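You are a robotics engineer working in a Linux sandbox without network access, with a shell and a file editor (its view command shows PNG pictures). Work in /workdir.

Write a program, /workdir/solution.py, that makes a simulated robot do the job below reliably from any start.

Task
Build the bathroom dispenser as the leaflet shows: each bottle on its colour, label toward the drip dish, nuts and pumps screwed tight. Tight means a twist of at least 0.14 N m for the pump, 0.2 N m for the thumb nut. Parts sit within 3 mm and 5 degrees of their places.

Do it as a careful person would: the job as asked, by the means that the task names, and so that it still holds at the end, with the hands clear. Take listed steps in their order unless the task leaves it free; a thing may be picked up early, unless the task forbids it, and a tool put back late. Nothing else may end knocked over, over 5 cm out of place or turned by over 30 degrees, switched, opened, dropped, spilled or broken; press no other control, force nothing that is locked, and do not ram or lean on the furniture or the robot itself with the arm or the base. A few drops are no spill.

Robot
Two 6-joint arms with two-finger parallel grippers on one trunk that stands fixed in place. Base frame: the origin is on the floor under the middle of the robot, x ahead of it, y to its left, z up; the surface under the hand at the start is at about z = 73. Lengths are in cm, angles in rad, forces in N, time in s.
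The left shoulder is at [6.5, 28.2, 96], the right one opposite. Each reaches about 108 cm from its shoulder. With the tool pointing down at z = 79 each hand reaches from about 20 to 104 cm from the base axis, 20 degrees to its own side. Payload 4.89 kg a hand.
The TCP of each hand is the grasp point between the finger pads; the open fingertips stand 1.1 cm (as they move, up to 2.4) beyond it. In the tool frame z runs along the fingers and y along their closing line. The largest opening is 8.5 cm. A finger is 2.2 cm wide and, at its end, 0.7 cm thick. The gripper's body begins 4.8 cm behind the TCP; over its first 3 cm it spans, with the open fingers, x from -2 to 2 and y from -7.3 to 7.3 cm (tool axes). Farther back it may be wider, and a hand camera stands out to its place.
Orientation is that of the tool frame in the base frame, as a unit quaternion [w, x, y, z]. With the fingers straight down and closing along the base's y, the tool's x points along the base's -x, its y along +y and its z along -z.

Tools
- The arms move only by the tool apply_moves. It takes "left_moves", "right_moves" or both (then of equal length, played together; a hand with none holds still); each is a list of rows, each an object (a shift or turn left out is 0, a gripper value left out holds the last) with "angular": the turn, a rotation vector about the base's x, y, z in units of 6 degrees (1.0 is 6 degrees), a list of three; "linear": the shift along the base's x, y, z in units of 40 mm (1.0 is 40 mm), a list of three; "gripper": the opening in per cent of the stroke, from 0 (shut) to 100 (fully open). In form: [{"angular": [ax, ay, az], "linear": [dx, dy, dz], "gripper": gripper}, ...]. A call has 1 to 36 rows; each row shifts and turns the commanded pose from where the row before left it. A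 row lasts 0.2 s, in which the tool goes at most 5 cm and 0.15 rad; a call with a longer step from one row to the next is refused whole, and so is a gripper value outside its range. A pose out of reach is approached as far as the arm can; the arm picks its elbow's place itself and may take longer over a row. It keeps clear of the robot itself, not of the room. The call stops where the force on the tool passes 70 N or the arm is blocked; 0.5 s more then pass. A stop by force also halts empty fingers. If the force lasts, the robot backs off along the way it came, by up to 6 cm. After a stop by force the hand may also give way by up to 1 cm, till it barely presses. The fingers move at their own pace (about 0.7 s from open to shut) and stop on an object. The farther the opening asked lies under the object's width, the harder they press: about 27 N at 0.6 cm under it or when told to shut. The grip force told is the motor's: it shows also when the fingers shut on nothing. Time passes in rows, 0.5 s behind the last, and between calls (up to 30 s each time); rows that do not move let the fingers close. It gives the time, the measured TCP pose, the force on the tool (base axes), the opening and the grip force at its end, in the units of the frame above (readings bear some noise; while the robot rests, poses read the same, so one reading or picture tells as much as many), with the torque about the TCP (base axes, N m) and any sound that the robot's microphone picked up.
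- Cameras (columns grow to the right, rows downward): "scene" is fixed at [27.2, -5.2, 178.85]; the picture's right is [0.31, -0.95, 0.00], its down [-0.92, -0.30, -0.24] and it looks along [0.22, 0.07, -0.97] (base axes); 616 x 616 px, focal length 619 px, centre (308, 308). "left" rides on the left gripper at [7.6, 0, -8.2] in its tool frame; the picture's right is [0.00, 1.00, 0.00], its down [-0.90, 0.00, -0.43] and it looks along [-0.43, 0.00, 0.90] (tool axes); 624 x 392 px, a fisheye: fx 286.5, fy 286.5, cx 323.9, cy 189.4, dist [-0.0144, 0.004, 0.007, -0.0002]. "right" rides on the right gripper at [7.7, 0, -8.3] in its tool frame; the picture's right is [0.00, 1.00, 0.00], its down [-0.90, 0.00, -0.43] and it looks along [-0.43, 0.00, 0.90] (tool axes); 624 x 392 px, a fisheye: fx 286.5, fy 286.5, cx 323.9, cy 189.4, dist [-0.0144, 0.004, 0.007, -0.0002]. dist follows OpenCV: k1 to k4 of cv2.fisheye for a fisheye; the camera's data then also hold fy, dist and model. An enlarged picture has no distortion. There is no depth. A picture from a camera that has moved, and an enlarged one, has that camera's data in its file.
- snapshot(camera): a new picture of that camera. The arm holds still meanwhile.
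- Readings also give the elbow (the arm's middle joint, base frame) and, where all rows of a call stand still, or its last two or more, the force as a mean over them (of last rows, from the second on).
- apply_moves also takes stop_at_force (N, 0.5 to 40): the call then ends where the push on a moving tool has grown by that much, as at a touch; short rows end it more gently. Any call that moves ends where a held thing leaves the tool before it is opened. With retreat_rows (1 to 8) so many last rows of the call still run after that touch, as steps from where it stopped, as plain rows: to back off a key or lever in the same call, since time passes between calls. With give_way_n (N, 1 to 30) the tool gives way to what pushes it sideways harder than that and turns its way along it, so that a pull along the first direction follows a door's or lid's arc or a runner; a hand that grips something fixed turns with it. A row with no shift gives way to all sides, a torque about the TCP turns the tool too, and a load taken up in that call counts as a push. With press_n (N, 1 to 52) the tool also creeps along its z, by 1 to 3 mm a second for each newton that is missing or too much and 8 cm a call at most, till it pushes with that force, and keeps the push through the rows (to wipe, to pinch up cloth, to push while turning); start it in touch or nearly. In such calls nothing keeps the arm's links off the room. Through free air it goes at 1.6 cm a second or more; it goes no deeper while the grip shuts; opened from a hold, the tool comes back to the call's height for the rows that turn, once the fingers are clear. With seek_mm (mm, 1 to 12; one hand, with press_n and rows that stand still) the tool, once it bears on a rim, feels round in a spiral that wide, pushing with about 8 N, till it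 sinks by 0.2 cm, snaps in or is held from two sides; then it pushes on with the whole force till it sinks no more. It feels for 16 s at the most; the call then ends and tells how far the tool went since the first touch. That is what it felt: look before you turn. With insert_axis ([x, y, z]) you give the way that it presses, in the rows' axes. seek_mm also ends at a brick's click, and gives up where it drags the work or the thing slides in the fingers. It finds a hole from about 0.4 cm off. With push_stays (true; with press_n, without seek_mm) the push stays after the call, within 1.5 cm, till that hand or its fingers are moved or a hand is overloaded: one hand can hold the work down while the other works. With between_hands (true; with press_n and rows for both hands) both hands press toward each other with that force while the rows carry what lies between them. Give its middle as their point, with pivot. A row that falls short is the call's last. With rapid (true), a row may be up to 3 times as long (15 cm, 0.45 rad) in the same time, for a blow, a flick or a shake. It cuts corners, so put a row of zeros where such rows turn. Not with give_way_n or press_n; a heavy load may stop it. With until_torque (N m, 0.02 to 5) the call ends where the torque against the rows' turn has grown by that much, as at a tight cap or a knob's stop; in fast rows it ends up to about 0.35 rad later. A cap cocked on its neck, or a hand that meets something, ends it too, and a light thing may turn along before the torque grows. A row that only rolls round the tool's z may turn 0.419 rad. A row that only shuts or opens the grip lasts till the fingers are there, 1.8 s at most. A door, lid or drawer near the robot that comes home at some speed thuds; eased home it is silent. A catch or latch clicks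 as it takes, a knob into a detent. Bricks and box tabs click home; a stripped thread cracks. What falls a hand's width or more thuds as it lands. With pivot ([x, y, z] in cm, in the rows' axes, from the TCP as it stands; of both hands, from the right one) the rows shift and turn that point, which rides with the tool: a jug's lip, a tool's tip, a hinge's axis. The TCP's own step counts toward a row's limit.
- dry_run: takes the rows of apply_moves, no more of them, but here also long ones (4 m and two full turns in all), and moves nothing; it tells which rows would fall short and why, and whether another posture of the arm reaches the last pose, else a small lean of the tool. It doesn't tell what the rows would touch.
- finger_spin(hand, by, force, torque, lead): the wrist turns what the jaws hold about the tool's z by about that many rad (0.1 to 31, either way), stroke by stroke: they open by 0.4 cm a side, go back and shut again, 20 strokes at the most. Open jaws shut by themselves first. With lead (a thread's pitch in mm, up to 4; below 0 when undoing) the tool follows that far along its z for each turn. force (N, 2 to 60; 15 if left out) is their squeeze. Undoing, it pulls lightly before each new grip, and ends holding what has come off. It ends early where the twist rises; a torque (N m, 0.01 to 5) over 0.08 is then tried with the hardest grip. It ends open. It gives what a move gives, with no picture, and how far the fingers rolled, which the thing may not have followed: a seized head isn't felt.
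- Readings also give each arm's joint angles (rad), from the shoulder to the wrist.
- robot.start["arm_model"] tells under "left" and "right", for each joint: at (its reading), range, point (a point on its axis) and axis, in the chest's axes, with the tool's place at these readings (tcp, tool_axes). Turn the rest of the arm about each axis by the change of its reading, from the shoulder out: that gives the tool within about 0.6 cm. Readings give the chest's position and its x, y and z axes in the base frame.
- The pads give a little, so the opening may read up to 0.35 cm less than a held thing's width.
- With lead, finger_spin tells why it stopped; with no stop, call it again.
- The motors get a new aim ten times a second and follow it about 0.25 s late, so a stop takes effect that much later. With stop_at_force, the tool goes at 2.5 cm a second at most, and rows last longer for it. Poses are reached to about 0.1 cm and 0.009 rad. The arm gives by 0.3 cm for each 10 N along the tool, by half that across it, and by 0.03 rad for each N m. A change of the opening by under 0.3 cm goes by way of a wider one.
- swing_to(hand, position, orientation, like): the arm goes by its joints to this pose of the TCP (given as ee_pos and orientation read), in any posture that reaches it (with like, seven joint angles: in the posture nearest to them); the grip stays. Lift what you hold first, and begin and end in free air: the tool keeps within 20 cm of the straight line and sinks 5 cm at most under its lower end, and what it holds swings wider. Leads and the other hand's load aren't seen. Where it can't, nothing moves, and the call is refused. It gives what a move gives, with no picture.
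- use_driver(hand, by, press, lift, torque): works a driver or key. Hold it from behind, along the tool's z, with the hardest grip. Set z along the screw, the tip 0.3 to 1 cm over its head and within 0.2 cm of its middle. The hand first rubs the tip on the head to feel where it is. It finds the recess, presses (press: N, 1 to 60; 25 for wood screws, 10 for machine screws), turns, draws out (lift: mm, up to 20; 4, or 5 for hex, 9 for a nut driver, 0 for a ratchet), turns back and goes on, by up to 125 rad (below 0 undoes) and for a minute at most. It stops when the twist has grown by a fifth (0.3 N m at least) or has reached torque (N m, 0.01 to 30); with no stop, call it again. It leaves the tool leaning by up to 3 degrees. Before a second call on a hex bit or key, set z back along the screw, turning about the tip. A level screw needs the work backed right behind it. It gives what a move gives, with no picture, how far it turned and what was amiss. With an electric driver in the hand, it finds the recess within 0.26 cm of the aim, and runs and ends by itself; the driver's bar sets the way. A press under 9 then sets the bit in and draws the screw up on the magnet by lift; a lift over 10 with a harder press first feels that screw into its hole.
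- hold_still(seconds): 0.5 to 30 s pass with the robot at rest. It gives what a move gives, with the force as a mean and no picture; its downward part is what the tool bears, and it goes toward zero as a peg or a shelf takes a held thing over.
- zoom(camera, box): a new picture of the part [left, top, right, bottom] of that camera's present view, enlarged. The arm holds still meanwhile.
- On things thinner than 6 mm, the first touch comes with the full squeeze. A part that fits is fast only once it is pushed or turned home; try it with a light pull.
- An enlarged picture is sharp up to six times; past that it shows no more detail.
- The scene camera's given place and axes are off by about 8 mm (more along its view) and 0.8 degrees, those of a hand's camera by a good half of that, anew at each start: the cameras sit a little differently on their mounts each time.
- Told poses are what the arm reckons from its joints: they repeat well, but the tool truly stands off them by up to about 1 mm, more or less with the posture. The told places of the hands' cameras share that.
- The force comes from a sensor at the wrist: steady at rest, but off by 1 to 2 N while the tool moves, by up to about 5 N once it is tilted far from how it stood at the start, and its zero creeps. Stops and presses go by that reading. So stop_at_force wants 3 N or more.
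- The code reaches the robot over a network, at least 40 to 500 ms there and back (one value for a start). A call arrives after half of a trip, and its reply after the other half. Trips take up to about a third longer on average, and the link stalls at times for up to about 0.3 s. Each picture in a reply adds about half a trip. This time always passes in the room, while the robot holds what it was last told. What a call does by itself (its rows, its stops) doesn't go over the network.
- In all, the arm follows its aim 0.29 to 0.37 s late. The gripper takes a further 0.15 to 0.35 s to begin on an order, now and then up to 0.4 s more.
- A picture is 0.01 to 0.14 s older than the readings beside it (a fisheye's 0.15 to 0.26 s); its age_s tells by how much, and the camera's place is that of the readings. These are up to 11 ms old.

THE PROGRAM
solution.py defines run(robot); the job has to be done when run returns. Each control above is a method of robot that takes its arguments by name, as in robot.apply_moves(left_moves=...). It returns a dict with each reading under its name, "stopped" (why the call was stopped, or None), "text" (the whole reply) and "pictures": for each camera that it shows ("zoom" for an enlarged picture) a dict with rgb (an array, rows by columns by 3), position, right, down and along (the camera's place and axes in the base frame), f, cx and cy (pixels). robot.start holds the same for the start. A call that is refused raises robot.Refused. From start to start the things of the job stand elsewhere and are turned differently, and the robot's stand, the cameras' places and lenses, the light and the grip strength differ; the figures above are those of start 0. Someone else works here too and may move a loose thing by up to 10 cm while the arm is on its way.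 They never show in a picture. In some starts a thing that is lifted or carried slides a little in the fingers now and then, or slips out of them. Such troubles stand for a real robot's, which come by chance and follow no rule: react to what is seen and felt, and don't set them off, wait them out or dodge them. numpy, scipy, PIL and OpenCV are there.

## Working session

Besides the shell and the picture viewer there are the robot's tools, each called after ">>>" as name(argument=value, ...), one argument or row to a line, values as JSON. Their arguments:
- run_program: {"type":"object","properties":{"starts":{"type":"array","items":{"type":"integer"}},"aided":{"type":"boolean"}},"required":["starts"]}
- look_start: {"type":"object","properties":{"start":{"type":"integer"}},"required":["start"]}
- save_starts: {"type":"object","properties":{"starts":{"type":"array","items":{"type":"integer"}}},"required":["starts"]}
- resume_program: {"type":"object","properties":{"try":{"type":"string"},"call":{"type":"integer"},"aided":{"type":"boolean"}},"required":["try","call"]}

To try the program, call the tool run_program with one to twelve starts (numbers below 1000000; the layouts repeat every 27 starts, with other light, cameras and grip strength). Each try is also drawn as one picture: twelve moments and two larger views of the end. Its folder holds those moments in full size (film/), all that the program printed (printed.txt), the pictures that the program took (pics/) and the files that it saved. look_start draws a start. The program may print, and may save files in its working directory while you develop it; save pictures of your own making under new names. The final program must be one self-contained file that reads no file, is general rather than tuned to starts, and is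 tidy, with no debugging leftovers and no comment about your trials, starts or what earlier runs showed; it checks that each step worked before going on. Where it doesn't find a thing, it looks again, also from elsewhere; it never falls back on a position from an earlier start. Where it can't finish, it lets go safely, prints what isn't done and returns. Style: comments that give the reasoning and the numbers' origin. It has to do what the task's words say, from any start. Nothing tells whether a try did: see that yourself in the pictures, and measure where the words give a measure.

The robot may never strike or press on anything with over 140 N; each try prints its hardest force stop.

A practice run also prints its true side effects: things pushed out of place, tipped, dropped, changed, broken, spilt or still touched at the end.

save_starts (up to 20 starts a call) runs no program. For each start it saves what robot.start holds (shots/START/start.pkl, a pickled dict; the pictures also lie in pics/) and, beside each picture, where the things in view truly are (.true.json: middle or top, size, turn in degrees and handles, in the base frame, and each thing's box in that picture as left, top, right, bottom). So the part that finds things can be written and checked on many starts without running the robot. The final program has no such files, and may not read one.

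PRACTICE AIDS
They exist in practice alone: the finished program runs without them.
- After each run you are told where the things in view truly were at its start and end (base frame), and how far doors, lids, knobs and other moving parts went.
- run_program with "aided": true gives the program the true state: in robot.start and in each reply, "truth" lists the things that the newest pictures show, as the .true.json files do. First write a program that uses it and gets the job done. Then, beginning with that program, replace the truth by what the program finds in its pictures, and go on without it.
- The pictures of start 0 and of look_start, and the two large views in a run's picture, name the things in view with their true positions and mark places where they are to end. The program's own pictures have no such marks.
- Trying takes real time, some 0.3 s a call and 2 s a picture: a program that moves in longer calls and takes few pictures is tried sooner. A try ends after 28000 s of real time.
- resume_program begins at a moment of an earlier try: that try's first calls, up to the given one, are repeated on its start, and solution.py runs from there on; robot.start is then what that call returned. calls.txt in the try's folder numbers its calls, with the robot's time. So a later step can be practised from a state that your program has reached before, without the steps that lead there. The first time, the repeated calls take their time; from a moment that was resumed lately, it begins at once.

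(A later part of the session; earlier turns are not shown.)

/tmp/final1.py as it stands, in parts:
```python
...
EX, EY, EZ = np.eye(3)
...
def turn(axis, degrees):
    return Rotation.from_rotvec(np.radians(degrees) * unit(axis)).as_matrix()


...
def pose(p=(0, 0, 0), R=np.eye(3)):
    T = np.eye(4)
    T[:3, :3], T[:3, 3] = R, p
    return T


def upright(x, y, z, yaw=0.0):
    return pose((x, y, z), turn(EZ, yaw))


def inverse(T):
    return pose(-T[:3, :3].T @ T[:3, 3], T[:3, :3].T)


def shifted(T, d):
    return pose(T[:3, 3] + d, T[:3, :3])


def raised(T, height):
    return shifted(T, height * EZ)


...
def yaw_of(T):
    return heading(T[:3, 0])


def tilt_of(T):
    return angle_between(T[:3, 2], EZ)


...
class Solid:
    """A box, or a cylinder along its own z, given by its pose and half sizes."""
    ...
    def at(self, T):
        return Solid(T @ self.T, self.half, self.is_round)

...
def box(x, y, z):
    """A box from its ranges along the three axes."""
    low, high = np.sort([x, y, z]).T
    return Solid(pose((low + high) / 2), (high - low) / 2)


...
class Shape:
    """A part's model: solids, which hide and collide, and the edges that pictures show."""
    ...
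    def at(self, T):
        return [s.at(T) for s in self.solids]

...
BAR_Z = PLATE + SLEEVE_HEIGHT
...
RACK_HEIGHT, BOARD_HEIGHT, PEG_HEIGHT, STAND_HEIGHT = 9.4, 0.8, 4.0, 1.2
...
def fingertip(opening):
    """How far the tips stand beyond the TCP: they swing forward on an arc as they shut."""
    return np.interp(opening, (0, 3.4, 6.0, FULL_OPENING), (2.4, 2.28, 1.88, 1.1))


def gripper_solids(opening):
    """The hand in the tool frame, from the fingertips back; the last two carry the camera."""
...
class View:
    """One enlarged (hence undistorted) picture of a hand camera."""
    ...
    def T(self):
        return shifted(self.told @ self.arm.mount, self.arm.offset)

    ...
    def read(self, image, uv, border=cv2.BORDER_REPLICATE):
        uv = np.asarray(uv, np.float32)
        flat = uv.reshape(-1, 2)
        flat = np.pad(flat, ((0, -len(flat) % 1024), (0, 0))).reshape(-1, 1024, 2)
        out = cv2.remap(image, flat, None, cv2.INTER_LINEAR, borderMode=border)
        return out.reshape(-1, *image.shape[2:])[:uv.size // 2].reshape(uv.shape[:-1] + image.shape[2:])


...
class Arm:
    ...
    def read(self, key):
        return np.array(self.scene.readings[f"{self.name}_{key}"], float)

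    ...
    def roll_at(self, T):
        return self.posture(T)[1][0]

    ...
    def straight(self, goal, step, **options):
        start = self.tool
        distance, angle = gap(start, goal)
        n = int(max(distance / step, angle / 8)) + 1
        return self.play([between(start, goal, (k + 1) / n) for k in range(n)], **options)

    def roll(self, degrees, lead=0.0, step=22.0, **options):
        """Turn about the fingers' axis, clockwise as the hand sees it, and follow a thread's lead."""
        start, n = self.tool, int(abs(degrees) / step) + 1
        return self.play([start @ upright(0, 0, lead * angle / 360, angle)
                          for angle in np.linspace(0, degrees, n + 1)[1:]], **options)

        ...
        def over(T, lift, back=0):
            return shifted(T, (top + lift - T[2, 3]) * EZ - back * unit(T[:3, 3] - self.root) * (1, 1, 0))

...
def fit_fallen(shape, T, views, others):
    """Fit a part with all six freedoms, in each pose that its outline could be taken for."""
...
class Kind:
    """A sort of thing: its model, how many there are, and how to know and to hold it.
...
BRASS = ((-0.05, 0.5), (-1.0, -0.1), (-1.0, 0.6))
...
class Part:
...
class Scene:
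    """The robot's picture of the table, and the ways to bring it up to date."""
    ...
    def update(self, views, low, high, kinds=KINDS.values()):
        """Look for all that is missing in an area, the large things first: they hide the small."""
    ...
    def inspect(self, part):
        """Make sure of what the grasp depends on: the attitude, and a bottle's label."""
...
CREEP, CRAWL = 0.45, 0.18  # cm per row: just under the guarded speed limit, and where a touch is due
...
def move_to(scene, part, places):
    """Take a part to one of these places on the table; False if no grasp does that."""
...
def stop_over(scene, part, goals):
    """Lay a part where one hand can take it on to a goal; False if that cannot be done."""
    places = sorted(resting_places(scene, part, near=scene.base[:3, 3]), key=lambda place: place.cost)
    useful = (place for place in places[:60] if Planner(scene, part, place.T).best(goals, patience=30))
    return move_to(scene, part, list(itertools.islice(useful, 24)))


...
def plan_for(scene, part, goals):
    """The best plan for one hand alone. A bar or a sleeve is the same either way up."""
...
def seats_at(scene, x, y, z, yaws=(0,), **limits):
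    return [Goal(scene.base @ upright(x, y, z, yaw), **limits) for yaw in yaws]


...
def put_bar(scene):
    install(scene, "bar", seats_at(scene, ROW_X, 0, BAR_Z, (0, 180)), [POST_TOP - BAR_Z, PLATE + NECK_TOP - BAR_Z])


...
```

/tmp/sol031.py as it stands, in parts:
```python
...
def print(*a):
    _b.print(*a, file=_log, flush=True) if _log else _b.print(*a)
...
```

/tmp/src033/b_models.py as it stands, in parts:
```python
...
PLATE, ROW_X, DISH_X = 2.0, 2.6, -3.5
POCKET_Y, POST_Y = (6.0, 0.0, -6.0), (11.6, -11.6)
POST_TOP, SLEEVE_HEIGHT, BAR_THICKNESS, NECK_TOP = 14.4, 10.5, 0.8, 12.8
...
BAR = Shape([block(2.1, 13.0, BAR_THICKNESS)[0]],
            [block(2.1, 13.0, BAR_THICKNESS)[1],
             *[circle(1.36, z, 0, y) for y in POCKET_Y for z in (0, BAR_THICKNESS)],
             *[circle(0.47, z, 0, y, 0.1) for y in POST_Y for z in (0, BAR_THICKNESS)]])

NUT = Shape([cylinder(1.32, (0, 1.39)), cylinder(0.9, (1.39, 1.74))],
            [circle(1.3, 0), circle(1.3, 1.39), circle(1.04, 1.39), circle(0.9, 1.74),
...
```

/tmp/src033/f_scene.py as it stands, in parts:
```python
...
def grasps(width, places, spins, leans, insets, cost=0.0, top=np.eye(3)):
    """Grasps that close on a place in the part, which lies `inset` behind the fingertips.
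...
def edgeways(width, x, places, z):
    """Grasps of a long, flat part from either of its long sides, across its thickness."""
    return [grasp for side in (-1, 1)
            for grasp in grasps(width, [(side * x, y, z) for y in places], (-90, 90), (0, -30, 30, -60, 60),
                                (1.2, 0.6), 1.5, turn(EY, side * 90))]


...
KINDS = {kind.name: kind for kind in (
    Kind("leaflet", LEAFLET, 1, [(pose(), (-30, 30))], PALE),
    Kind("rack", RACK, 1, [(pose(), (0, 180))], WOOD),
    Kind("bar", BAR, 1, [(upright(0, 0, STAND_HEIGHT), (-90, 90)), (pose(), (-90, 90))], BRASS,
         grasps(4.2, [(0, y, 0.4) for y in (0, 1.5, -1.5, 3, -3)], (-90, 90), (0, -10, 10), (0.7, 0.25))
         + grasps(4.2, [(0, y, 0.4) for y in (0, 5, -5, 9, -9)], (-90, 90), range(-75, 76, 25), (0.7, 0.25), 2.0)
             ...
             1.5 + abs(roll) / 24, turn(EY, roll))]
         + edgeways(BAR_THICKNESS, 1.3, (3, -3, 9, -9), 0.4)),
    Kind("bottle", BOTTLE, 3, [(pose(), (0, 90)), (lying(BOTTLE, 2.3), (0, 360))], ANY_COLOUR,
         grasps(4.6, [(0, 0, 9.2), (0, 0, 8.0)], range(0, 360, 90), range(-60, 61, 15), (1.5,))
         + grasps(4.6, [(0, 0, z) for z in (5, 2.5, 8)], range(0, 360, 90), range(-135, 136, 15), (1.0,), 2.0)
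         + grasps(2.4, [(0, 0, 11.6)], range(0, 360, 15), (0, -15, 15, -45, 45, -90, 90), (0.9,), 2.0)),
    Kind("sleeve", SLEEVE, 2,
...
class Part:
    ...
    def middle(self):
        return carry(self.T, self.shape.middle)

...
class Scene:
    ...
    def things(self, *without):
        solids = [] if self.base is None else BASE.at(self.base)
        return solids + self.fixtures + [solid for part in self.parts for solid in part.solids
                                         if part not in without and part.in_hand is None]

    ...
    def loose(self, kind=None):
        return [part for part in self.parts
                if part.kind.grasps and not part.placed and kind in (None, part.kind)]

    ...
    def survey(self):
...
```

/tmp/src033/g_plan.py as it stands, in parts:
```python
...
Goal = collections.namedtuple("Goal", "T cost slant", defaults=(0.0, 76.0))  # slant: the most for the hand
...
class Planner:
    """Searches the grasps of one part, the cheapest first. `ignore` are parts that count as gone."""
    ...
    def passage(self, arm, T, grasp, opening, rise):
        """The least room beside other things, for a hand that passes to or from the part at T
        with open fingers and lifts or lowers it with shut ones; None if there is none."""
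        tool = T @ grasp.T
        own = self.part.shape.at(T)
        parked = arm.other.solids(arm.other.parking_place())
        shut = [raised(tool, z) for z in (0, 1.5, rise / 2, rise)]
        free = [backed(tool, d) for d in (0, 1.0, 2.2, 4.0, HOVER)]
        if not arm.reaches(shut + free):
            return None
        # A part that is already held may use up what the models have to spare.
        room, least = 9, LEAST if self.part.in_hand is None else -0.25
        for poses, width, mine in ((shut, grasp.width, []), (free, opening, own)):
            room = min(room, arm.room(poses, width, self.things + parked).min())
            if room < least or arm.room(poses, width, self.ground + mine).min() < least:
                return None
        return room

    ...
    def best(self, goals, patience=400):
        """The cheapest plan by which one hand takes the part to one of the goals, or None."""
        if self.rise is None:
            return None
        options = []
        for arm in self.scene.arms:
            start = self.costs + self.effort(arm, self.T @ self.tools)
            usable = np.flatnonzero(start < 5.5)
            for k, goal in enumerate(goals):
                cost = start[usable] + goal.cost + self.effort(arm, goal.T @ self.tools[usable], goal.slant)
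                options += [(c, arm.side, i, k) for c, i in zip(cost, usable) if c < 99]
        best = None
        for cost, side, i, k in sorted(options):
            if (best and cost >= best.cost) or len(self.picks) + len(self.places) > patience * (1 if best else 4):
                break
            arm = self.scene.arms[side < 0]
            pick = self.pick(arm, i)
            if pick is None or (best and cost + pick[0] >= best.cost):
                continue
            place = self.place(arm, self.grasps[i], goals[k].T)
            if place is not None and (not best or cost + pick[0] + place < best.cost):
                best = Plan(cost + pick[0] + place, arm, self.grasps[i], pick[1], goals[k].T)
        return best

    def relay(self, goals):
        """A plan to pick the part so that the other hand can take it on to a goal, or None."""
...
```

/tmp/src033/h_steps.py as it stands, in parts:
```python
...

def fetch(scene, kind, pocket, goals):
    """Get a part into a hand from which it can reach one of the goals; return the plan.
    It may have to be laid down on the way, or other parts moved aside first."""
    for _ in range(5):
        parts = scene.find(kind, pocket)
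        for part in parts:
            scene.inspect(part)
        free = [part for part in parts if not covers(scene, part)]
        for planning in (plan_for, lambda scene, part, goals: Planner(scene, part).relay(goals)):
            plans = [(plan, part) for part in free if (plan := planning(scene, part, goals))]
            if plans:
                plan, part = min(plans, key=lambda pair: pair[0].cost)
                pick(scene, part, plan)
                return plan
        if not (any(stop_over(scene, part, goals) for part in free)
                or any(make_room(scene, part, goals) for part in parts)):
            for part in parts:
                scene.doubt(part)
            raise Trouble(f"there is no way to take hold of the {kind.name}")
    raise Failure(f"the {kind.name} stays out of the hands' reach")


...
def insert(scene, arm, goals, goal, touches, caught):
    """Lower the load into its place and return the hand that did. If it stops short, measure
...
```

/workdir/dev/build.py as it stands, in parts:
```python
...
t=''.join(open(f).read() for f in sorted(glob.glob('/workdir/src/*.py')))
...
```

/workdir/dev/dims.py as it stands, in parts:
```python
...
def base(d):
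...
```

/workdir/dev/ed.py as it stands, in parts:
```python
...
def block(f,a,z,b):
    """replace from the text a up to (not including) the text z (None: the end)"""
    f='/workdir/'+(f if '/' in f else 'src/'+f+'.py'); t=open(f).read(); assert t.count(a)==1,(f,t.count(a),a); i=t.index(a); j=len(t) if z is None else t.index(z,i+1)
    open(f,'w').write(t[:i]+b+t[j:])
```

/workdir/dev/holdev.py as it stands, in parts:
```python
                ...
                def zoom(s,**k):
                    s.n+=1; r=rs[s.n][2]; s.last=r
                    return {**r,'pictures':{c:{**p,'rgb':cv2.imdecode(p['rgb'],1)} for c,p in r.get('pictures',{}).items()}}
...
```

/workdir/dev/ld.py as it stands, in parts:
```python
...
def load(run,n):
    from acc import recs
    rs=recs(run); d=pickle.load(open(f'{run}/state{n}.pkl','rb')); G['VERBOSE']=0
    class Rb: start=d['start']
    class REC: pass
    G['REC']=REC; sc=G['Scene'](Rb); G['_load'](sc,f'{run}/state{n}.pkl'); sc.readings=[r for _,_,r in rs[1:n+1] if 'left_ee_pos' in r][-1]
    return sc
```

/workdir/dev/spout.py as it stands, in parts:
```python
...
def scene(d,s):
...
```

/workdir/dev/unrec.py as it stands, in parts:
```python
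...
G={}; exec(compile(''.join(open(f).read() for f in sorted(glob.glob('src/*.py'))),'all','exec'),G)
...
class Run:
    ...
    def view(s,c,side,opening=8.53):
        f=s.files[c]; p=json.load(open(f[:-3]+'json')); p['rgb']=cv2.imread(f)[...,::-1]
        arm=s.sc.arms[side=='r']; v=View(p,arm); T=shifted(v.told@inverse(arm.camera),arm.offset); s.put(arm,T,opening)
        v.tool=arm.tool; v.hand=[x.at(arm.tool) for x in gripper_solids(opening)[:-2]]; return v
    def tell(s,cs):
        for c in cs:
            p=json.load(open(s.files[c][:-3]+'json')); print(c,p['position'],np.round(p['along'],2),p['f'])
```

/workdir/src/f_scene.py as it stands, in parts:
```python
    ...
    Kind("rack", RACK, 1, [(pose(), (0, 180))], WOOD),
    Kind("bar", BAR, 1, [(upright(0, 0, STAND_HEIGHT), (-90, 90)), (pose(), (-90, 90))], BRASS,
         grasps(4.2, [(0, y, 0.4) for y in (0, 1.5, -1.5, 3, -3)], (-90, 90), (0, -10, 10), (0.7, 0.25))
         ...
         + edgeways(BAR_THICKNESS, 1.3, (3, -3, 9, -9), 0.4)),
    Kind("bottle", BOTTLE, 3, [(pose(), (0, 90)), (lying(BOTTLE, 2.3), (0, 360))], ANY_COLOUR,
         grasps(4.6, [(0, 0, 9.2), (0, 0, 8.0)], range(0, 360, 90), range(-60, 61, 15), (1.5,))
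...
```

View /workdir/dev/v.png

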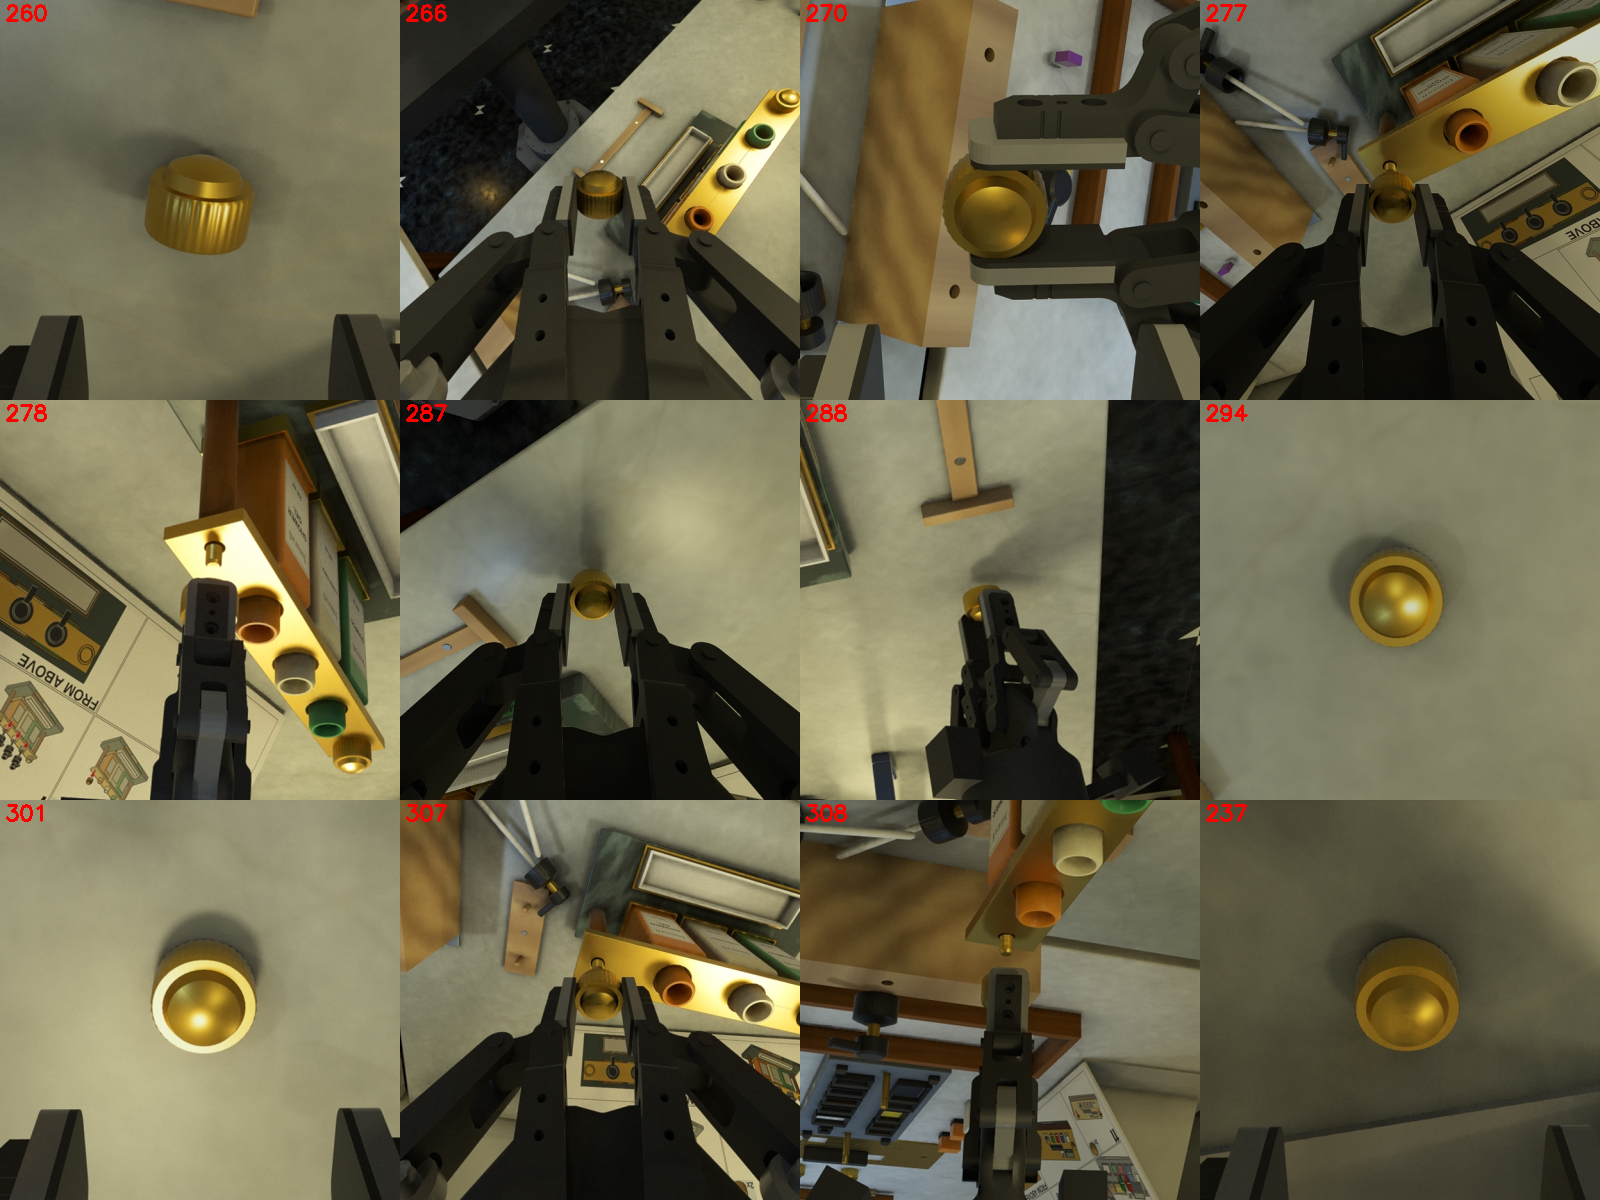

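```bash
cd /workdir; cat dev/ed.py; python3 - <<'EOF'
import sys; sys.path.insert(0,'dev')
from ed import *
def sub(f,a,b):
    s=open(f).read(); assert s.count(a)==1,(f,a,s.count(a)); open(f,'w').write(s.replace(a,b))
sub('src/b_models.py','''NUT = Shape([cyl''','''# For a finger that goes into one of the large holes: two rails and their rungs, with slots that fit in the holes.
BAR_LADDER = [*[box((s * 0.85, s * 2.1), (-13, 13), (0, BAR_THICKNESS)) for s in (-1, 1)],
              *[box((-1, 1), (s * a, s * b), (0, BAR_THICKNESS)) for a, b in ((1.25, 4.75), (7.25, 13)) for s in (-1, 1)]]

NUT = Shape([cyl''')
sub('src/f_scene.py','''         + edgeways(BAR_THICKNESS, 1.3, (3, -3, 9, -9), 0.4)),''','''         + edgeways(BAR_THICKNESS, 1.3, (3, -3, 9, -9), 0.4)
         # One that lies against something is taken by a hole, in which the pad's corners get to 0.8 cm from the middle.
         + [grasp for roll in (0, -12, 12, -24, 24) for grasp in grasps(
             1.3, [(x, y, 0.4) for y in (0, 6, -6) for x in (-1.45, 1.45)], (-90, 90), (0,), (0.7, 0.25),
             1.5 + abs(roll) / 24, turn(EY, roll))]),''')
sub('src/g_plan.py','''        own = self.part.shape.at(T)
''','''        own = [solid.at(T) for solid in (BAR_LADDER if self.part.shape is BAR else self.part.shape.solids)]
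''')
sub('src/g_plan.py','''    options = []
    for yaw in range(0, 360, 30):''','''    # The bar may also go back to its stand.
    options = [Goal(T @ upright(0, 0, 0, yaw)) for kind, T in scene.first_places for yaw in (0, 180)
               if kind is part.kind and part.shape is BAR and avoid is None]
    for yaw in range(0, 360, 30):''')
sub('src/h_steps.py','''        for planning in (plan_for, lambda scene, part, goals: Planner(scene, part).relay(goals)):
''','''        # The long, heavy bar is laid down on the way rather than handed over.
        for planning in (plan_for,) if kind.shape is BAR else (plan_for, relay_for):
''')
sub('src/h_steps.py','''def fetch(scene''','''def relay_for(scene, part, goals):
    return Planner(scene, part).relay(goals)


def fetch(scene''')
EOF
cat > dev/u2026.py <<'EOF'
import sys,time; sys.path.insert(0,'dev')
from unrec import *
r=Run('runs/034_start2026'); sc=r.sc
L=[r.view(c,'l') for c in range(8,27,2)]; R=[r.view(c,'r') for c in range(29,48,2)]
sc.base,arms=pickle.load(open('dev/cal2026.pkl','rb')); sc.table=sc.base[2,3]
for a,v in zip(sc.arms,arms): a.offset,a.mount,a.grey=v
sc.find_base=lambda:None; seq=iter([L[:5],L[5:],R[:5],R[5:]]); sc.tour=lambda *a:next(seq)
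for a in sc.arms: a.park=lambda:None
G['calibrate']=lambda b,v,a:b
sc.survey()
for p in sc.parts: print(p.kind.name,p.middle,tilt_of(p.T))
B=sc.base; ys=iter(POST_Y)
for p in sc.parts:
    n=p.kind.name
    if n=='dish': p.T=B@upright(DISH_X,0,PLATE); p.placed=True
    if n=='bottle': p.T=B@upright(ROW_X,POCKET_Y[p.pocket],PLATE); p.placed=p.labelled=True
    if n=='sleeve': p.T=B@upright(ROW_X,next(ys),PLATE); p.placed=True
bar=sc.loose(KINDS['bar'])[0]; r.tell([326,328,330])
best=None
for side in 'lr':
    vs=[r.view(c,side) for c in (326,328,330)]
    T0=pose((51.4,0.5,74.0),turn(EY,20))@pose((0,0,-.4)); T,s=fit_fallen(BAR,T0,vs,sc.things(bar)); print(side,s,T[:3,3],tilt_of(T),yaw_of(T))
    if best is None or s>best[0]: best=(s,T)
bar.T=best[1]
pickle.dump(dict(first=None,first_places=[(k.name,T) for k,T in sc.first_places],start=r.start,base=sc.base,table=sc.table,pocket_colours=sc.pocket_colours,bare=sc.bare,
 fixtures=[(s.T,s.half,s.is_round) for s in sc.fixtures],unseen=[(s.T,s.half,s.is_round) for s in sc.unseen],
 parts=[(p.kind.name,{k:v for k,v in vars(p).items() if k not in('kind','shape','views')}) for p in sc.parts],arms=[(a.offset,a.mount,a.grey) for a in sc.arms]),open('dev/state2026.pkl','wb'))
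EOF
time python3 dev/u2026.py
```

```text
def sub(f,a,b):
    f='/workdir/'+(f if '/' in f else 'src/'+f+'.py'); t=open(f).read(); assert t.count(a)==1,(f,t.count(a),a); open(f,'w').write(t.replace(a,b))
def block(f,a,z,b):
    """replace from the text a up to (not including) the text z (None: the end)"""
    f='/workdir/'+(f if '/' in f else 'src/'+f+'.py'); t=open(f).read(); assert t.count(a)==1,(f,t.count(a),a); i=t.index(a); j=len(t) if z is None else t.index(z,i+1)
    open(f,'w').write(t[:i]+b+t[j:])
Traceback (most recent call last):
  File "/workdir/dev/u2026.py", line 10, in <module>
    sc.survey()
    ~~~~~~~~~^^
  File "all", line 1533, in survey
    return _nx.concatenate(arrs, 0, dtype=dtype, casting=casting)
           ~~~~~~~~~~~~~~~^^^^^^^^^^^^^^^^^^^^^^^^^^^^^^^^^^^^^^^
ValueError: need at least one array to concatenate

real	0m1.739s
user	0m1.804s
sys	0m0.116s
```

```bash
cd /workdir; sed -i 's/seq=iter(\[L\[:5\],L\[5:\],R\[:5\],R\[5:\]\]); sc.tour=lambda \*a:next(seq)/seq={"left":iter([L[:5],L[5:]]),"right":iter([R[:5],R[5:]])}; sc.tour=lambda a,*_:next(seq[a.name])/' dev/u2026.py; time python3 dev/u2026.py
```

```text
leaflet [91.86 -0.52 86.02] 0.00011459665254114654
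rack [ 59.92 -29.49  77.63] 0.00011459347208369784
bar [46.94  0.95 74.46] 0.00011459347208369784
bottle [59.97 23.33 79.13] 0.00011459665254114654
bottle [48.72 21.13 79.17] 0.00011459347208369784
bottle [76.01 28.67 79.2 ] 0.00011459665254114654
sleeve [ 64.9  -19.48  78.94] 0.00011459665254114654
sleeve [ 71.9  -19.47  78.97] 0.00011459665254114654
dish [76.47  5.4  73.86] 0.00011459347208369784
pump [80.47 -7.85 75.19] 92.49222068051753
pump [ 79.32 -27.32  74.29] 89.8295850134918
nut [39.12 10.34 73.79] 0.00011459665254114654
nut [ 43.98 -32.4   73.77] 0.00011459665254114654
326 [51.27, -26.58, 100.57] [-0.    0.71 -0.71] 805.5
328 [56.77, -5.25, 110.82] [-0.15  0.15 -0.98] 806.0
330 [40.61, 10.95, 99.57] [ 0.36 -0.35 -0.87] 616.1
l 0.4260112733746564 [51.63  0.39 73.7 ] 21.10678697963267 0.11479263735085674
r 0.5690762735684519 [51.19  0.41 73.87] 20.343448364586173 -0.05158767001644123
real	0m30.346s
user	0m39.013s
sys	0m1.008s
```

```bash
cd /workdir; cat > dev/v2026.py <<'EOF'
import sys,time; sys.path.insert(0,'dev')
from unrec import *
def load():
    d=pickle.load(open('dev/state2026.pkl','rb'))
    class Rb: start=d['start']
    sc=Scene(Rb)
    for k in ('base','table','pocket_colours','bare'): setattr(sc,k,d[k])
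    sc.fixtures,sc.unseen=[[Solid(*s) for s in d[k]] for k in ('fixtures','unseen')]
    for n,v in d['parts']: p=Part(KINDS[n],None,[]); vars(p).update(v); sc.parts.append(p)
    for a,v in zip(sc.arms,d['arms']): a.offset,a.mount,a.grey=v
    sc.first_places=[(KINDS[k],T) for k,T in d['first_places']]
    return sc
if __name__=='__main__':
    sc=load(); bar=sc.loose(KINDS['bar'])[0]; seats=seats_at(sc,ROW_X,0,BAR_Z,(0,180)); print(len(bar.kind.grasps))
    def show(p): return p and (round(p.cost,2),p.arm.name,p.grasp.width,p.opening,(p.grasp.T@pose(fingertip(p.grasp.width)*EZ))[:3,3],p.grasp.T[:3,2],p.goal if p.goal is None else p.goal[:3,3])
    T0=bar.T.copy(); t=sc.table
    first=[T for k,T in sc.first_places if k is bar.kind][0]
    cases=dict(first=first,asis=T0,closer=shifted(T0,.5*EX),touch=shifted(T0,1.2*EX),away=shifted(T0,-.5*EX),flat=upright(52.6,1,t),flat2=upright(52.6,4,t,2),
        onbase=pose((53.6,1,t+1.3),turn(EY,-14)),behind=upright(69.3,1,t),side=upright(60,16.8,t,90))
    for name,T in cases.items():
        bar.T=T; t0=time.time(); p=plan_for(sc,bar,seats); t1=time.time()
        print(name,'direct',show(p),round(t1-t0,1))
        if not p:
            G['move_to']=lambda scene,part,places:print('   places',len(places),'via',show(Planner(scene,part).best(places,patience=1500)))
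            G['stop_over'](sc,bar,seats); print('   ',round(time.time()-t1,1))
EOF
python3 dev/v2026.py
```

```text
780
first direct (np.float64(0.68), 'right', 4.2, 6.0, array([0.  , 0.  , 0.15]), array([ 0.,  0., -1.]), array([63.5 ,  0.96, 85.35])) 0.4
asis direct (np.float64(8.92), 'right', 4.2, 5.1000000000000005, array([  0.33, -11.5 ,  -0.33]), array([ 0.41,  0.  , -0.91]), array([63.5 ,  0.96, 85.35])) 16.4
closer direct None 17.7
   places 24 via (np.float64(4.22), 'right', 1.3, 2.2, array([-1.3 ,  0.  , -0.28]), array([ 0.21,  0.  , -0.98]), array([46.94,  0.95, 74.06]))
    9.0
touch direct None 19.2
   places 24 via (np.float64(4.34), 'right', 1.3, 2.2, array([-1.3 ,  0.  , -0.28]), array([ 0.21,  0.  , -0.98]), array([46.94,  0.95, 74.06]))
    11.8
away direct (np.float64(9.02), 'left', 4.2, 4.65, array([ 0.17, 11.5 , -0.38]), array([ 0.21,  0.  , -0.98]), array([63.5 ,  0.96, 85.35])) 11.8
flat direct None 24.5
   places 24 via (np.float64(2.51), 'right', 1.3, 2.2, array([-1.45,  0.  ,  0.15]), array([ 0.,  0., -1.]), array([46.94,  0.95, 74.06]))
    9.5
flat2 direct None 23.2
   places 24 via (np.float64(2.51), 'left', 1.3, 2.2, array([-1.45,  0.  ,  0.15]), array([ 0.,  0., -1.]), array([46.94,  0.95, 74.06]))
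    9.6
onbase direct None 23.3
   places 24 via (np.float64(3.52), 'right', 1.3, 2.2, array([-1.45,  0.  ,  0.15]), array([ 0.,  0., -1.]), array([46.94,  0.95, 74.06]))
    10.6
behind direct None 30.1
   places 24 via None
    29.7
side direct (np.float64(3.39), 'left', 4.2, 6.0, array([0.  , 9.  , 0.15]), array([ 0.,  0., -1.]), array([63.5 ,  0.96, 85.35])) 2.5
```

```bash
cd /workdir; python3 - <<'EOF'
import sys; sys.path.insert(0,'dev')
from ed import *
block('f_scene','    Kind("bar", BAR','    Kind("bottle"','''    # The bar weighs 3 N, and would swing in pads that are more than 5 cm from its middle.
    Kind("bar", BAR, 1, [(upright(0, 0, STAND_HEIGHT), (-90, 90)), (pose(), (-90, 90))], BRASS,
         grasps(4.2, [(0, y, 0.4) for y in (0, 1.5, -1.5, 3, -3)], (-90, 90), (0, -10, 10), (0.7, 0.25))
         + grasps(4.2, [(0, y, 0.4) for y in (0, 3, -3, 5, -5)], (-90, 90), range(-75, 76, 25), (0.7, 0.25), 2.0)
         + [grasp for roll in (-12, 12) for grasp in grasps(  # for a bar that leans on something
             4.2, [(0, y, 0.4) for y in (0, 3, -3)], (-90, 90), (0, -20, 20), (1.0, 0.8), 2.0, turn(EY, roll))]
         # One that lies against something is taken by a hole, where the pad's corners get 0.8 cm past the middle.
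         + [grasp for roll in (0, -12, 12, -24, 24) for grasp in grasps(
             1.3, [(x, y, 0.4) for y in (0, 6, -6) for x in (-1.45, 1.45)], (-90, 90), (0,), (0.7, 0.25),
             1.5 + abs(roll) / 24, turn(EY, roll))]
         + edgeways(BAR_THICKNESS, 1.3, (3, -3, 9, -9), 0.4)),
''')
EOF
python3 dev/v2026.py; cat dev/build.py
```

```text
512
first direct (np.float64(0.68), 'right', 4.2, 6.0, array([0.  , 0.  , 0.15]), array([ 0.,  0., -1.]), array([63.5 ,  0.96, 85.35])) 0.7
asis direct None 21.3
   places 24 via (np.float64(4.22), 'right', 1.3, 2.2, array([-1.3 ,  0.  , -0.28]), array([ 0.21,  0.  , -0.98]), array([46.94,  0.95, 74.06]))
    14.4
closer direct None 21.4
   places 24 via (np.float64(4.22), 'right', 1.3, 2.2, array([-1.3 ,  0.  , -0.28]), array([ 0.21,  0.  , -0.98]), array([46.94,  0.95, 74.06]))
    15.2
touch direct None 22.9
   places 24 via (np.float64(4.34), 'right', 1.3, 2.2, array([-1.3 ,  0.  , -0.28]), array([ 0.21,  0.  , -0.98]), array([46.94,  0.95, 74.06]))
    14.8
away direct None 21.0
   places 24 via (np.float64(4.22), 'right', 1.3, 2.2, array([-1.3 ,  0.  , -0.28]), array([ 0.21,  0.  , -0.98]), array([46.94,  0.95, 74.06]))
    14.8
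flat direct None 21.8
   places 24 via (np.float64(2.51), 'right', 1.3, 2.2, array([-1.45,  0.  ,  0.15]), array([ 0.,  0., -1.]), array([46.94,  0.95, 74.06]))
    11.7
flat2 direct None 21.9
   places 24 via (np.float64(2.51), 'left', 1.3, 2.2, array([-1.45,  0.  ,  0.15]), array([ 0.,  0., -1.]), array([46.94,  0.95, 74.06]))
    13.4
onbase direct None 22.9
   places 24 via (np.float64(3.52), 'right', 1.3, 2.2, array([-1.45,  0.  ,  0.15]), array([ 0.,  0., -1.]), array([46.94,  0.95, 74.06]))
    13.9
behind direct None 23.8
   places 24 via None
    32.4
side direct None 12.1
   places 24 via (np.float64(3.2), 'left', 1.3, 2.2, array([1.45, 6.  , 0.15]), array([ 0.,  0., -1.]), array([46.94,  0.95, 74.06]))
    10.1
"""python3 dev/build.py [R=runs/NNN/stateN.pkl] [extra dev files...] : src/*.py (+extras) -> solution.py"""
import glob,sys
t=''.join(open(f).read() for f in sorted(glob.glob('/workdir/src/*.py')))
for f in sys.argv[1:]:
    t+='\n\n'+(f"RESUME = '/workdir/{f[2:]}'" if f.startswith('R=') else open('/workdir/dev/'+f).read())
compile(t,'solution.py','exec')
open('/workdir/solution.py','w').write(t); print(len(t.split('\n')),'lines')
```

```bash
cd /workdir; cat > dev/two.py <<'EOF'
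# dev: two resumed moments
import json, glob
def _scene(robot, n):
    now = robot.start; robot.start = _pk.load(open(f'/workdir/shots/{n}/start.pkl', 'rb')); sc = Scene(robot); robot.start = now
    sc.readings = robot.hold_still(seconds=0.5); return sc
def _old_views(sc):
    d = '/workdir/runs/034_start2026'; calls = [int(l.split()[0]) for l in open(d + '/calls.txt') if l.strip().endswith('zoom')]
    files = dict(zip(calls, sorted(glob.glob(d + '/pics/*_zoom.png')))); out = []
    for c in [*range(8, 27, 2), *range(29, 48, 2)]:
        p = json.load(open(files[c][:-3] + 'json')); p['rgb'] = cv2.imread(files[c])[..., ::-1]; arm = sc.arms[c > 27]
        v = View(p, arm); v.tool = shifted(v.told @ inverse(arm.camera), arm.offset); v.hand = [x.at(v.tool) for x in gripper_solids(8.53)[:-2]]; out.append(v)
    return out
def _bar(robot):
    sc = _scene(robot, 2026); d = _pk.load(open('/workdir/dev/state2026.pkl', 'rb')); REC.start0 = d['start']
    for k in ('base', 'table', 'pocket_colours', 'bare'): setattr(sc, k, d[k])
    sc.fixtures, sc.unseen = [[Solid(*s) for s in d[k]] for k in ('fixtures', 'unseen')]
    for n, v in d['parts']: p = Part(KINDS[n], None, []); vars(p).update(v); sc.parts.append(p)
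    for a, v in zip(sc.arms, d['arms']): a.offset, a.mount, a.grey = v
    sc.first_places = [(KINDS[k], T) for k, T in d['first_places']]; sc.first_views = _old_views(sc); sc.left_for_later = 1
    bar = sc.loose(KINDS['bar'])[0]; bar.sure = False
    seats = seats_at(sc, ROW_X, 0, BAR_Z, (0, 180))
    try:
        sc.inspect(bar); print('STOP', stop_over(sc, bar, seats), bar.T[:3, 3], tilt_of(bar.T))
        print('FLAT', move_to(sc, bar, [Goal(upright(52.55, 1, sc.table, y)) for y in (0, 180)]), bar.T[:3, 3], tilt_of(bar.T))
    except Trouble as t: print('TROUBLE', t)
    put_bar(sc); print('DONE')
def _nut(robot):
    sc = _scene(robot, 2024); arm = sc.arms[0]; start = arm.tool
    def show():
        for a in sc.arms:
            r = robot.zoom(camera=a.name, box=[200, 70, 440, 310])
            print([(t['name'][:9], t['centre']) for t in r.get('truth', []) if t['name'] in ('thumb nut', 'dispenser base')])
    print('roll', arm.roll_at(arm.tool), arm.read('joint angles') if 'left_joint angles' in sc.readings else ''); show()
    print('PULL', arm.straight(raised(start, 0.7), CRAWL, stop_at_force=5)); robot.hold_still(seconds=.5); show()
    arm.straight(raised(start, 2.5), 1.0); robot.hold_still(seconds=.5); show()
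    arm.roll(-120, step=8); show()
def _run(robot):
    (_bar if robot.start.get('clock', 1143) > 1000 else _nut)(robot)
EOF
python3 dev/build.py wrap.py two.py
```

```text
2866 lines
```

>>> resume_program(
  try="034_start2024",
  call=282,
  aided=true,
)

```text
start 2024: the program ran to its end; ended at 818 s after 14 calls; force stops 0; side effects: disp nut1 is still touched; picture: runs/036_start2024/film.png
truly, at the start (base frame, cm): shampoo bottle middle [53.3, 14.5, 79.4], turned 92.0 degrees; conditioner bottle middle [62.6, 32.6, 79.4], turned -86.0 degrees; shower gel bottle middle [71.2, 34.2, 79.4], turned 50.0 degrees; teak sleeve middle [70.0, -24.5, 79.0], turned 90.0 degrees; teak sleeve middle [77.0, -24.5, 79.0], turned 90.0 degrees; drip dish middle [67.6, 20.8, 73.9], turned -25.0 degrees; lock bar middle [52.0, -4.0, 74.6], turned -90.0 degrees; thumb nut middle [47.6, -33.2, 74.0], turned -168.0 degrees; thumb nut middle [95.3, -20.3, 74.0], turned 2.0 degrees; pump middle [64.7, -26.4, 74.6], turned 145.0 degrees; pump middle [64.1, -37.2, 80.1], turned -111.0 degrees; pump middle [58.0, -26.0, 75.1], turned -14.0 degrees; block battery middle [68.5, -51.5, 73.9], turned -90.0 degrees; fuse middle [77.5, -51.5, 74.1], turned -90.0 degrees; dispenser base middle [66.0, -4.0, 80.2], turned -90.0 degrees; teak surround middle [73.5, -63.8, 74.3], turned 0.0 degrees
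truly, at the end (base frame, cm): shampoo bottle middle [68.7, 1.0, 81.4], turned -90.0 degrees; conditioner bottle middle [68.7, -5.0, 81.4], turned -90.0 degrees; shower gel bottle middle [68.6, -11.0, 81.4], turned -90.0 degrees; teak sleeve middle [68.6, -16.5, 80.2], turned 136.0 degrees; teak sleeve middle [68.7, 6.7, 80.2], turned 135.0 degrees; drip dish middle [62.6, -4.9, 75.9], turned -90.0 degrees; lock bar middle [68.7, -5.0, 85.9], turned -90.0 degrees; thumb nut middle [68.7, 6.6, 87.3], turned -157.0 degrees; thumb nut middle [68.6, -15.5, 90.7], turned 45.0 degrees; pump middle [64.7, -26.4, 74.6], turned 145.0 degrees; pump middle [64.1, -37.2, 80.1], turned -111.0 degrees; pump middle [58.0, -26.0, 75.1], turned -14.0 degrees; dispenser base middle [66.1, -5.0, 80.2], turned -90.0 degrees; leaflet middle [92.9, 5.3, 86.3], turned -80.0 degrees; block battery middle [68.5, -51.5, 73.9], turned -90.0 degrees; fuse middle [77.5, -51.5, 74.1], turned -90.0 degrees
real 49 cpu 2 mem 110
```

>>> resume_program(
  try="034_start2026",
  call=329,
  aided=true,
)

```text
start 2026: the program ran to its end; ended at 6129 s after 1035 calls; force stops 0; side effects: none; picture: runs/037_start2026/film.png
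truly, at the start (base frame, cm): shampoo bottle middle [76.1, 28.7, 79.4], turned 21.0 degrees; conditioner bottle middle [60.1, 23.4, 79.4], turned 3.0 degrees; shower gel bottle middle [48.8, 21.2, 79.4], turned -37.0 degrees; teak sleeve middle [65.0, -19.5, 79.0], turned 90.0 degrees; teak sleeve middle [72.0, -19.5, 79.0], turned 90.0 degrees; drip dish middle [76.6, 5.4, 73.9], turned -94.0 degrees; lock bar middle [47.0, 1.0, 74.6], turned -90.0 degrees; thumb nut middle [44.0, -32.4, 74.0], turned -75.0 degrees; thumb nut middle [39.1, 10.4, 74.0], turned 63.0 degrees; pump middle [70.2, -44.1, 79.2], turned 92.0 degrees; pump middle [80.5, -7.9, 75.2], turned -158.0 degrees; pump middle [79.4, -27.3, 74.4], turned -169.0 degrees; block battery middle [63.5, -46.5, 73.9], turned -90.0 degrees; fuse middle [72.9, -44.6, 74.1], turned -96.0 degrees; dispenser base middle [61.0, 1.0, 80.2], turned -90.0 degrees; teak surround middle [68.5, -58.8, 74.3], turned 0.0 degrees
truly, at the end (base frame, cm): shampoo bottle middle [63.7, 7.1, 81.4], turned -89.0 degrees; conditioner bottle middle [63.7, 1.0, 81.4], turned -91.0 degrees; shower gel bottle middle [63.7, -5.0, 81.4], turned -91.0 degrees; teak sleeve middle [63.7, 12.7, 80.2], turned 117.0 degrees; teak sleeve middle [63.7, -10.5, 80.2], turned 119.0 degrees; drip dish middle [57.5, 1.0, 75.9], turned -90.0 degrees; lock bar middle [53.0, 0.5, 73.4], turned -90.0 degrees; thumb nut middle [44.0, -32.4, 74.0], turned -75.0 degrees; thumb nut middle [39.1, 10.4, 74.0], turned 63.0 degrees; pump middle [70.2, -44.1, 79.2], turned 92.0 degrees; pump middle [80.5, -8.3, 75.8], turned -149.0 degrees; pump middle [79.4, -27.3, 74.4], turned -168.0 degrees; dispenser base middle [61.1, 1.0, 80.2], turned -90.0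 degrees; flask handle middle [58.5, 48.8, 78.8], turned -90.0 degrees; steel lid middle [48.0, 49.5, 75.3], turned -90.0 degrees; leaflet middle [94.2, -0.7, 86.3], turned -95.0 degrees
BAR_Z])
    ~~~~~~~^^^^^^^^^^^^^^^^^^^^^^^^^^^^^^^^^^^^^^^^^^^^^^^^^^^^^^^^^^^^^^^^^^^^^^^^^^^^^^^^^^^^^^^^^^^^^^^^^^^^^^^^
  File "solution.py", line 2788, in install
    _install(scene, name, seats, *a, **k)
    ~~~~~~~~^^^^^^^^^^^^^^^^^^^^^^^^^^^^^
  File "solution.py", line 2477, in install
    persist(attempt, tries=16)
    ~~~~~~~^^^^^^^^^^^^^^^^^^^
  File "solution.py", line 2807, in persist
    try: return _persist(step, *a, **k)
                ~~~~~~~~^^^^^^^^^^^^^^^
  File "solution.py", line 2445, in persist
    raise Failure(trouble)
<run_path>.Failure: the fingers missed the bar

real 8179 cpu 4215 mem 1115
```

```bash
cd /workdir; cp /tmp/final1.py solution.py; cmp solution.py runs/034_start2012/solution.py && cmp solution.py runs/033_start1001/solution.py && echo "identical to the validated file"; cp -r src /tmp/src_hook; cp /tmp/src033/*.py src/ 2>/dev/null; python3 -m py_compile solution.py && echo compiles; grep -n "open(\|pickle\|truth\|import " solution.py | head -20; echo; cut -c1-230 runs/036_start2024/log.txt; echo; grep -v "fit \|zoom" runs/037_start2026/log.txt | cut -c1-170 | head -24; grep -c "missed the bar" runs/037_start2026/log.txt
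```

```text
identical to the validated file
compiles
9:import collections
10:import copy
11:import functools
12:import itertools
14:import cv2
15:import numpy as np
16:import scipy.spatial
17:from scipy.optimize import least_squares
18:from scipy.spatial.transform import Rotation

   [1] 808s/3r hold_s r n0 {'seconds': 0.5} p[57.6, -34.26, 110.5] F[-0.3, -0.5, -0.4] Tz-0.01 op8.46/0.0 
roll 116.38126786098232 [ 0.58  0.97  0.    0.76  1.73  1.56 -2.03]
   [2] zoom l
[('thumb nut', [68.6, 7.6, 87.3]), ('thumb nut', [68.6, -15.6, 88.0]), ('dispenser', [66.0, -4.0, 80.2])]
   [3] zoom r
[('thumb nut', [68.6, 7.6, 87.3]), ('thumb nut', [68.6, -15.6, 88.0]), ('dispenser', [66.0, -4.0, 80.2])]
   [4] 810s/13r apply_ l n4 {'stop_at_force': 5} p[68.53, -15.6, 90.04] F[0.7, -2.4, -2.6] Tz-0.01 op2.65/33.3 
PULL None
   [5] 811s/16r hold_s r n0 {'seconds': 0.5} p[57.64, -34.28, 110.48] F[0.2, 0.2, 0.0] Tz0.02 op8.46/0.1 
   [6] zoom l
[('thumb nut', [68.6, 7.6, 87.3]), ('thumb nut', [68.6, -15.6, 88.0]), ('dispenser', [66.0, -4.0, 80.2])]
   [7] zoom r
[('thumb nut', [68.6, 7.6, 87.3]), ('thumb nut', [68.6, -15.6, 88.0]), ('dispenser', [66.0, -4.0, 80.2])]
   [8] 812s/26r apply_ l n3  p[68.53, -15.32, 92.0] F[0.8, 5.8, -13.2] Tz-0.03 op2.65/33.9 
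   [9] 813s/29r hold_s r n0 {'seconds': 0.5} p[57.66, -34.26, 110.47] F[-0.2, -0.5, -0.2] Tz0.01 op8.46/0.0 
   [10] zoom l
[('thumb nut', [68.7, 7.8, 87.3]), ('thumb nut', [68.6, -15.3, 89.9]), ('dispenser', [66.1, -4.3, 81.2])]
   [11] zoom r
[('thumb nut', [68.7, 7.8, 87.3]), ('thumb nut', [68.6, -15.3, 89.9]), ('dispenser', [66.1, -4.3, 81.2])]
   [12] 818s/44r apply_ l n16  p[68.62, -15.55, 93.05] F[1.2, 1.1, 0.6] Tz0.01 op2.61/34.1 
   [13] zoom l
[('thumb nut', [68.7, 6.6, 87.3]), ('thumb nut', [68.6, -15.5, 90.7]), ('dispenser', [66.1, -5.0, 80.2])]
   [14] zoom r
[('thumb nut', [68.7, 6.6, 87.3]), ('thumb nut', [68.6, -15.5, 90.7]), ('dispenser', [66.1, -5.0, 80.2])]

   [1] 1144s/1r hold_s r n0 {'seconds': 0.5} p[44.96, 10.32, 89.15] F[1.7, -1.3, -0.9] Tz-0.12 op8.51/0.0 
   [2] 1146s/4r apply_ r n4  p[45.74, 10.15, 89.97] F[1.1, -1.3, -0.2] Tz-0.09 op8.51/0.0 
   [4] 1151s/10r apply_ r n15  p[56.98, 3.27, 92.54] F[0.1, -2.1, -0.1] Tz-0.15 op8.51/0.1 
   [6] 1155s/19r apply_ r n9  p[45.99, -3.88, 92.48] F[0.9, -0.9, -0.1] Tz0.02 op8.51/0.0 
   [8] 1172s/47r apply_ r n9  p[51.42, 0.41, 82.99] F[0.5, -2.0, 0.0] Tz-0.05 op2.26/0.0 
   [10] 1177s/54r apply_ r n16 {'stop_at_force': 7.0} p[50.31, 0.4, 76.11] F[-0.3, -1.8, 0.1] Tz-0.05 op2.26/0.0 
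   [11] 1179s/56r apply_ r n1  p[50.32, 0.4, 76.12] F[-0.5, -1.5, 0.6] Tz0.0 op0.7/21.2 
   [12] 1180s/58r apply_ r n1  p[50.32, 0.4, 76.12] F[0.2, -1.4, 0.0] Tz-0.03 op2.15/0.0 
   [13] 1182s/60r apply_ r n5  p[51.51, 0.44, 82.99] F[0.1, -1.7, 0.0] Tz-0.04 op2.15/0.0 
TROUBLE the fingers missed the bar
   [14] 1186s/64r apply_ r n13  p[52.44, -29.39, 110.29] F[0.5, -0.7, -0.6] Tz0.05 op8.51/0.2 
   [15] 1190s/67r apply_ l n10  p[60.95, 8.91, 101.36] F[-0.2, 0.8, -0.5] Tz0.01 op8.51/0.0 
   [17] 1193s/72r apply_ l n11  p[47.75, 12.57, 103.08] F[0.3, -0.8, 0.3] Tz0.0 op8.51/0.1 
   [19] 1197s/77r apply_ l n11  p[61.95, 1.39, 104.29] F[-0.7, 0.5, -1.1] Tz0.05 op8.51/0.1 
   [21] 1201s/82r apply_ l n12  p[58.41, -3.27, 102.03] F[0.1, 0.8, -1.4] Tz-0.01 op8.51/0.0 
   [23] 1205s/87r apply_ l n12  p[56.15, 16.32, 104.35] F[-0.3, 0.0, -1.1] Tz0.0 op8.51/0.1 
   [25] 1240s/213r apply_ l n16  p[61.0, 8.92, 101.3] F[0.1, 0.0, -1.4] Tz0.01 op8.51/0.1 
   [27] 1244s/217r apply_ l n11  p[47.69, 12.58, 103.16] F[0.2, -0.4, -0.5] Tz-0.01 op8.51/0.1 
   [29] 1248s/221r apply_ l n11  p[61.96, 1.42, 104.21] F[-0.5, 1.1, -1.1] Tz0.06 op8.51/0.1 
   [31] 1252s/226r apply_ l n12  p[58.46, -3.32, 102.02] F[0.1, 0.7, -0.3] Tz0.01 op8.51/0.0 
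   [33] 1255s/230r apply_ l n9  p[61.42, -0.28, 106.38] F[0.6, 0.1, -0.2] Tz-0.04 op8.51/0.1 
   [35] 1287s/315r apply_ l n3  p[59.46, -1.94, 109.37] F[0.4, -0.4, -0.2] Tz-0.01 op8.51/0.0 
   [37] 1291s/320r apply_ l n9  p[50.59, 13.64, 96.63] F[1.9, -3.4, 0.9] Tz-0.03 op8.51/0.1 
   [39] 1296s/326r apply_ l n17  p[60.09, 21.86, 91.61] F[4.3, -3.8, 2.1] Tz-0.58 op8.51/0.0 
18
```

```bash
cd /workdir; head -40 solution.py; grep -n -i "start [0-9]\|trial\|earlier run\|debug\|todo" solution.py
```

```text
"""Builds the bathroom dispenser in the leaflet's order: dish, bottles, sleeves, bar, nuts, pumps.

Every thing is found by fitting the edges of its model to enlarged pictures of the hand cameras,
which are first calibrated on the dispenser's base. For each part a grasp is searched that works
both where the part lies and where it is to go. Its hold is measured in the fingers, it is lowered
under a force stop, and its seat is checked in pictures, a thread by its torque. A part that is
moved, slips or falls is sought again.
"""
import collections
import copy
import functools
import itertools

import cv2
import numpy as np
import scipy.spatial
from scipy.optimize import least_squares
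from scipy.spatial.transform import Rotation

# ----------------------------------------------------------------------------
# Geometry. Lengths are in cm, angles in degrees unless said otherwise, and a
# pose is a 4 x 4 matrix.
# ----------------------------------------------------------------------------
EX, EY, EZ = np.eye(3)
DOWN = np.diag([-1.0, 1.0, -1.0])  # fingers down, camera on the robot's side


def unit(v):
    v = np.asarray(v, float)
    return v / (np.linalg.norm(v, axis=-1, keepdims=True) + 1e-12)


def turn(axis, degrees):
    return Rotation.from_rotvec(np.radians(degrees) * unit(axis)).as_matrix()


def rotvec(R):
    return Rotation.from_matrix(R).as_rotvec()
```

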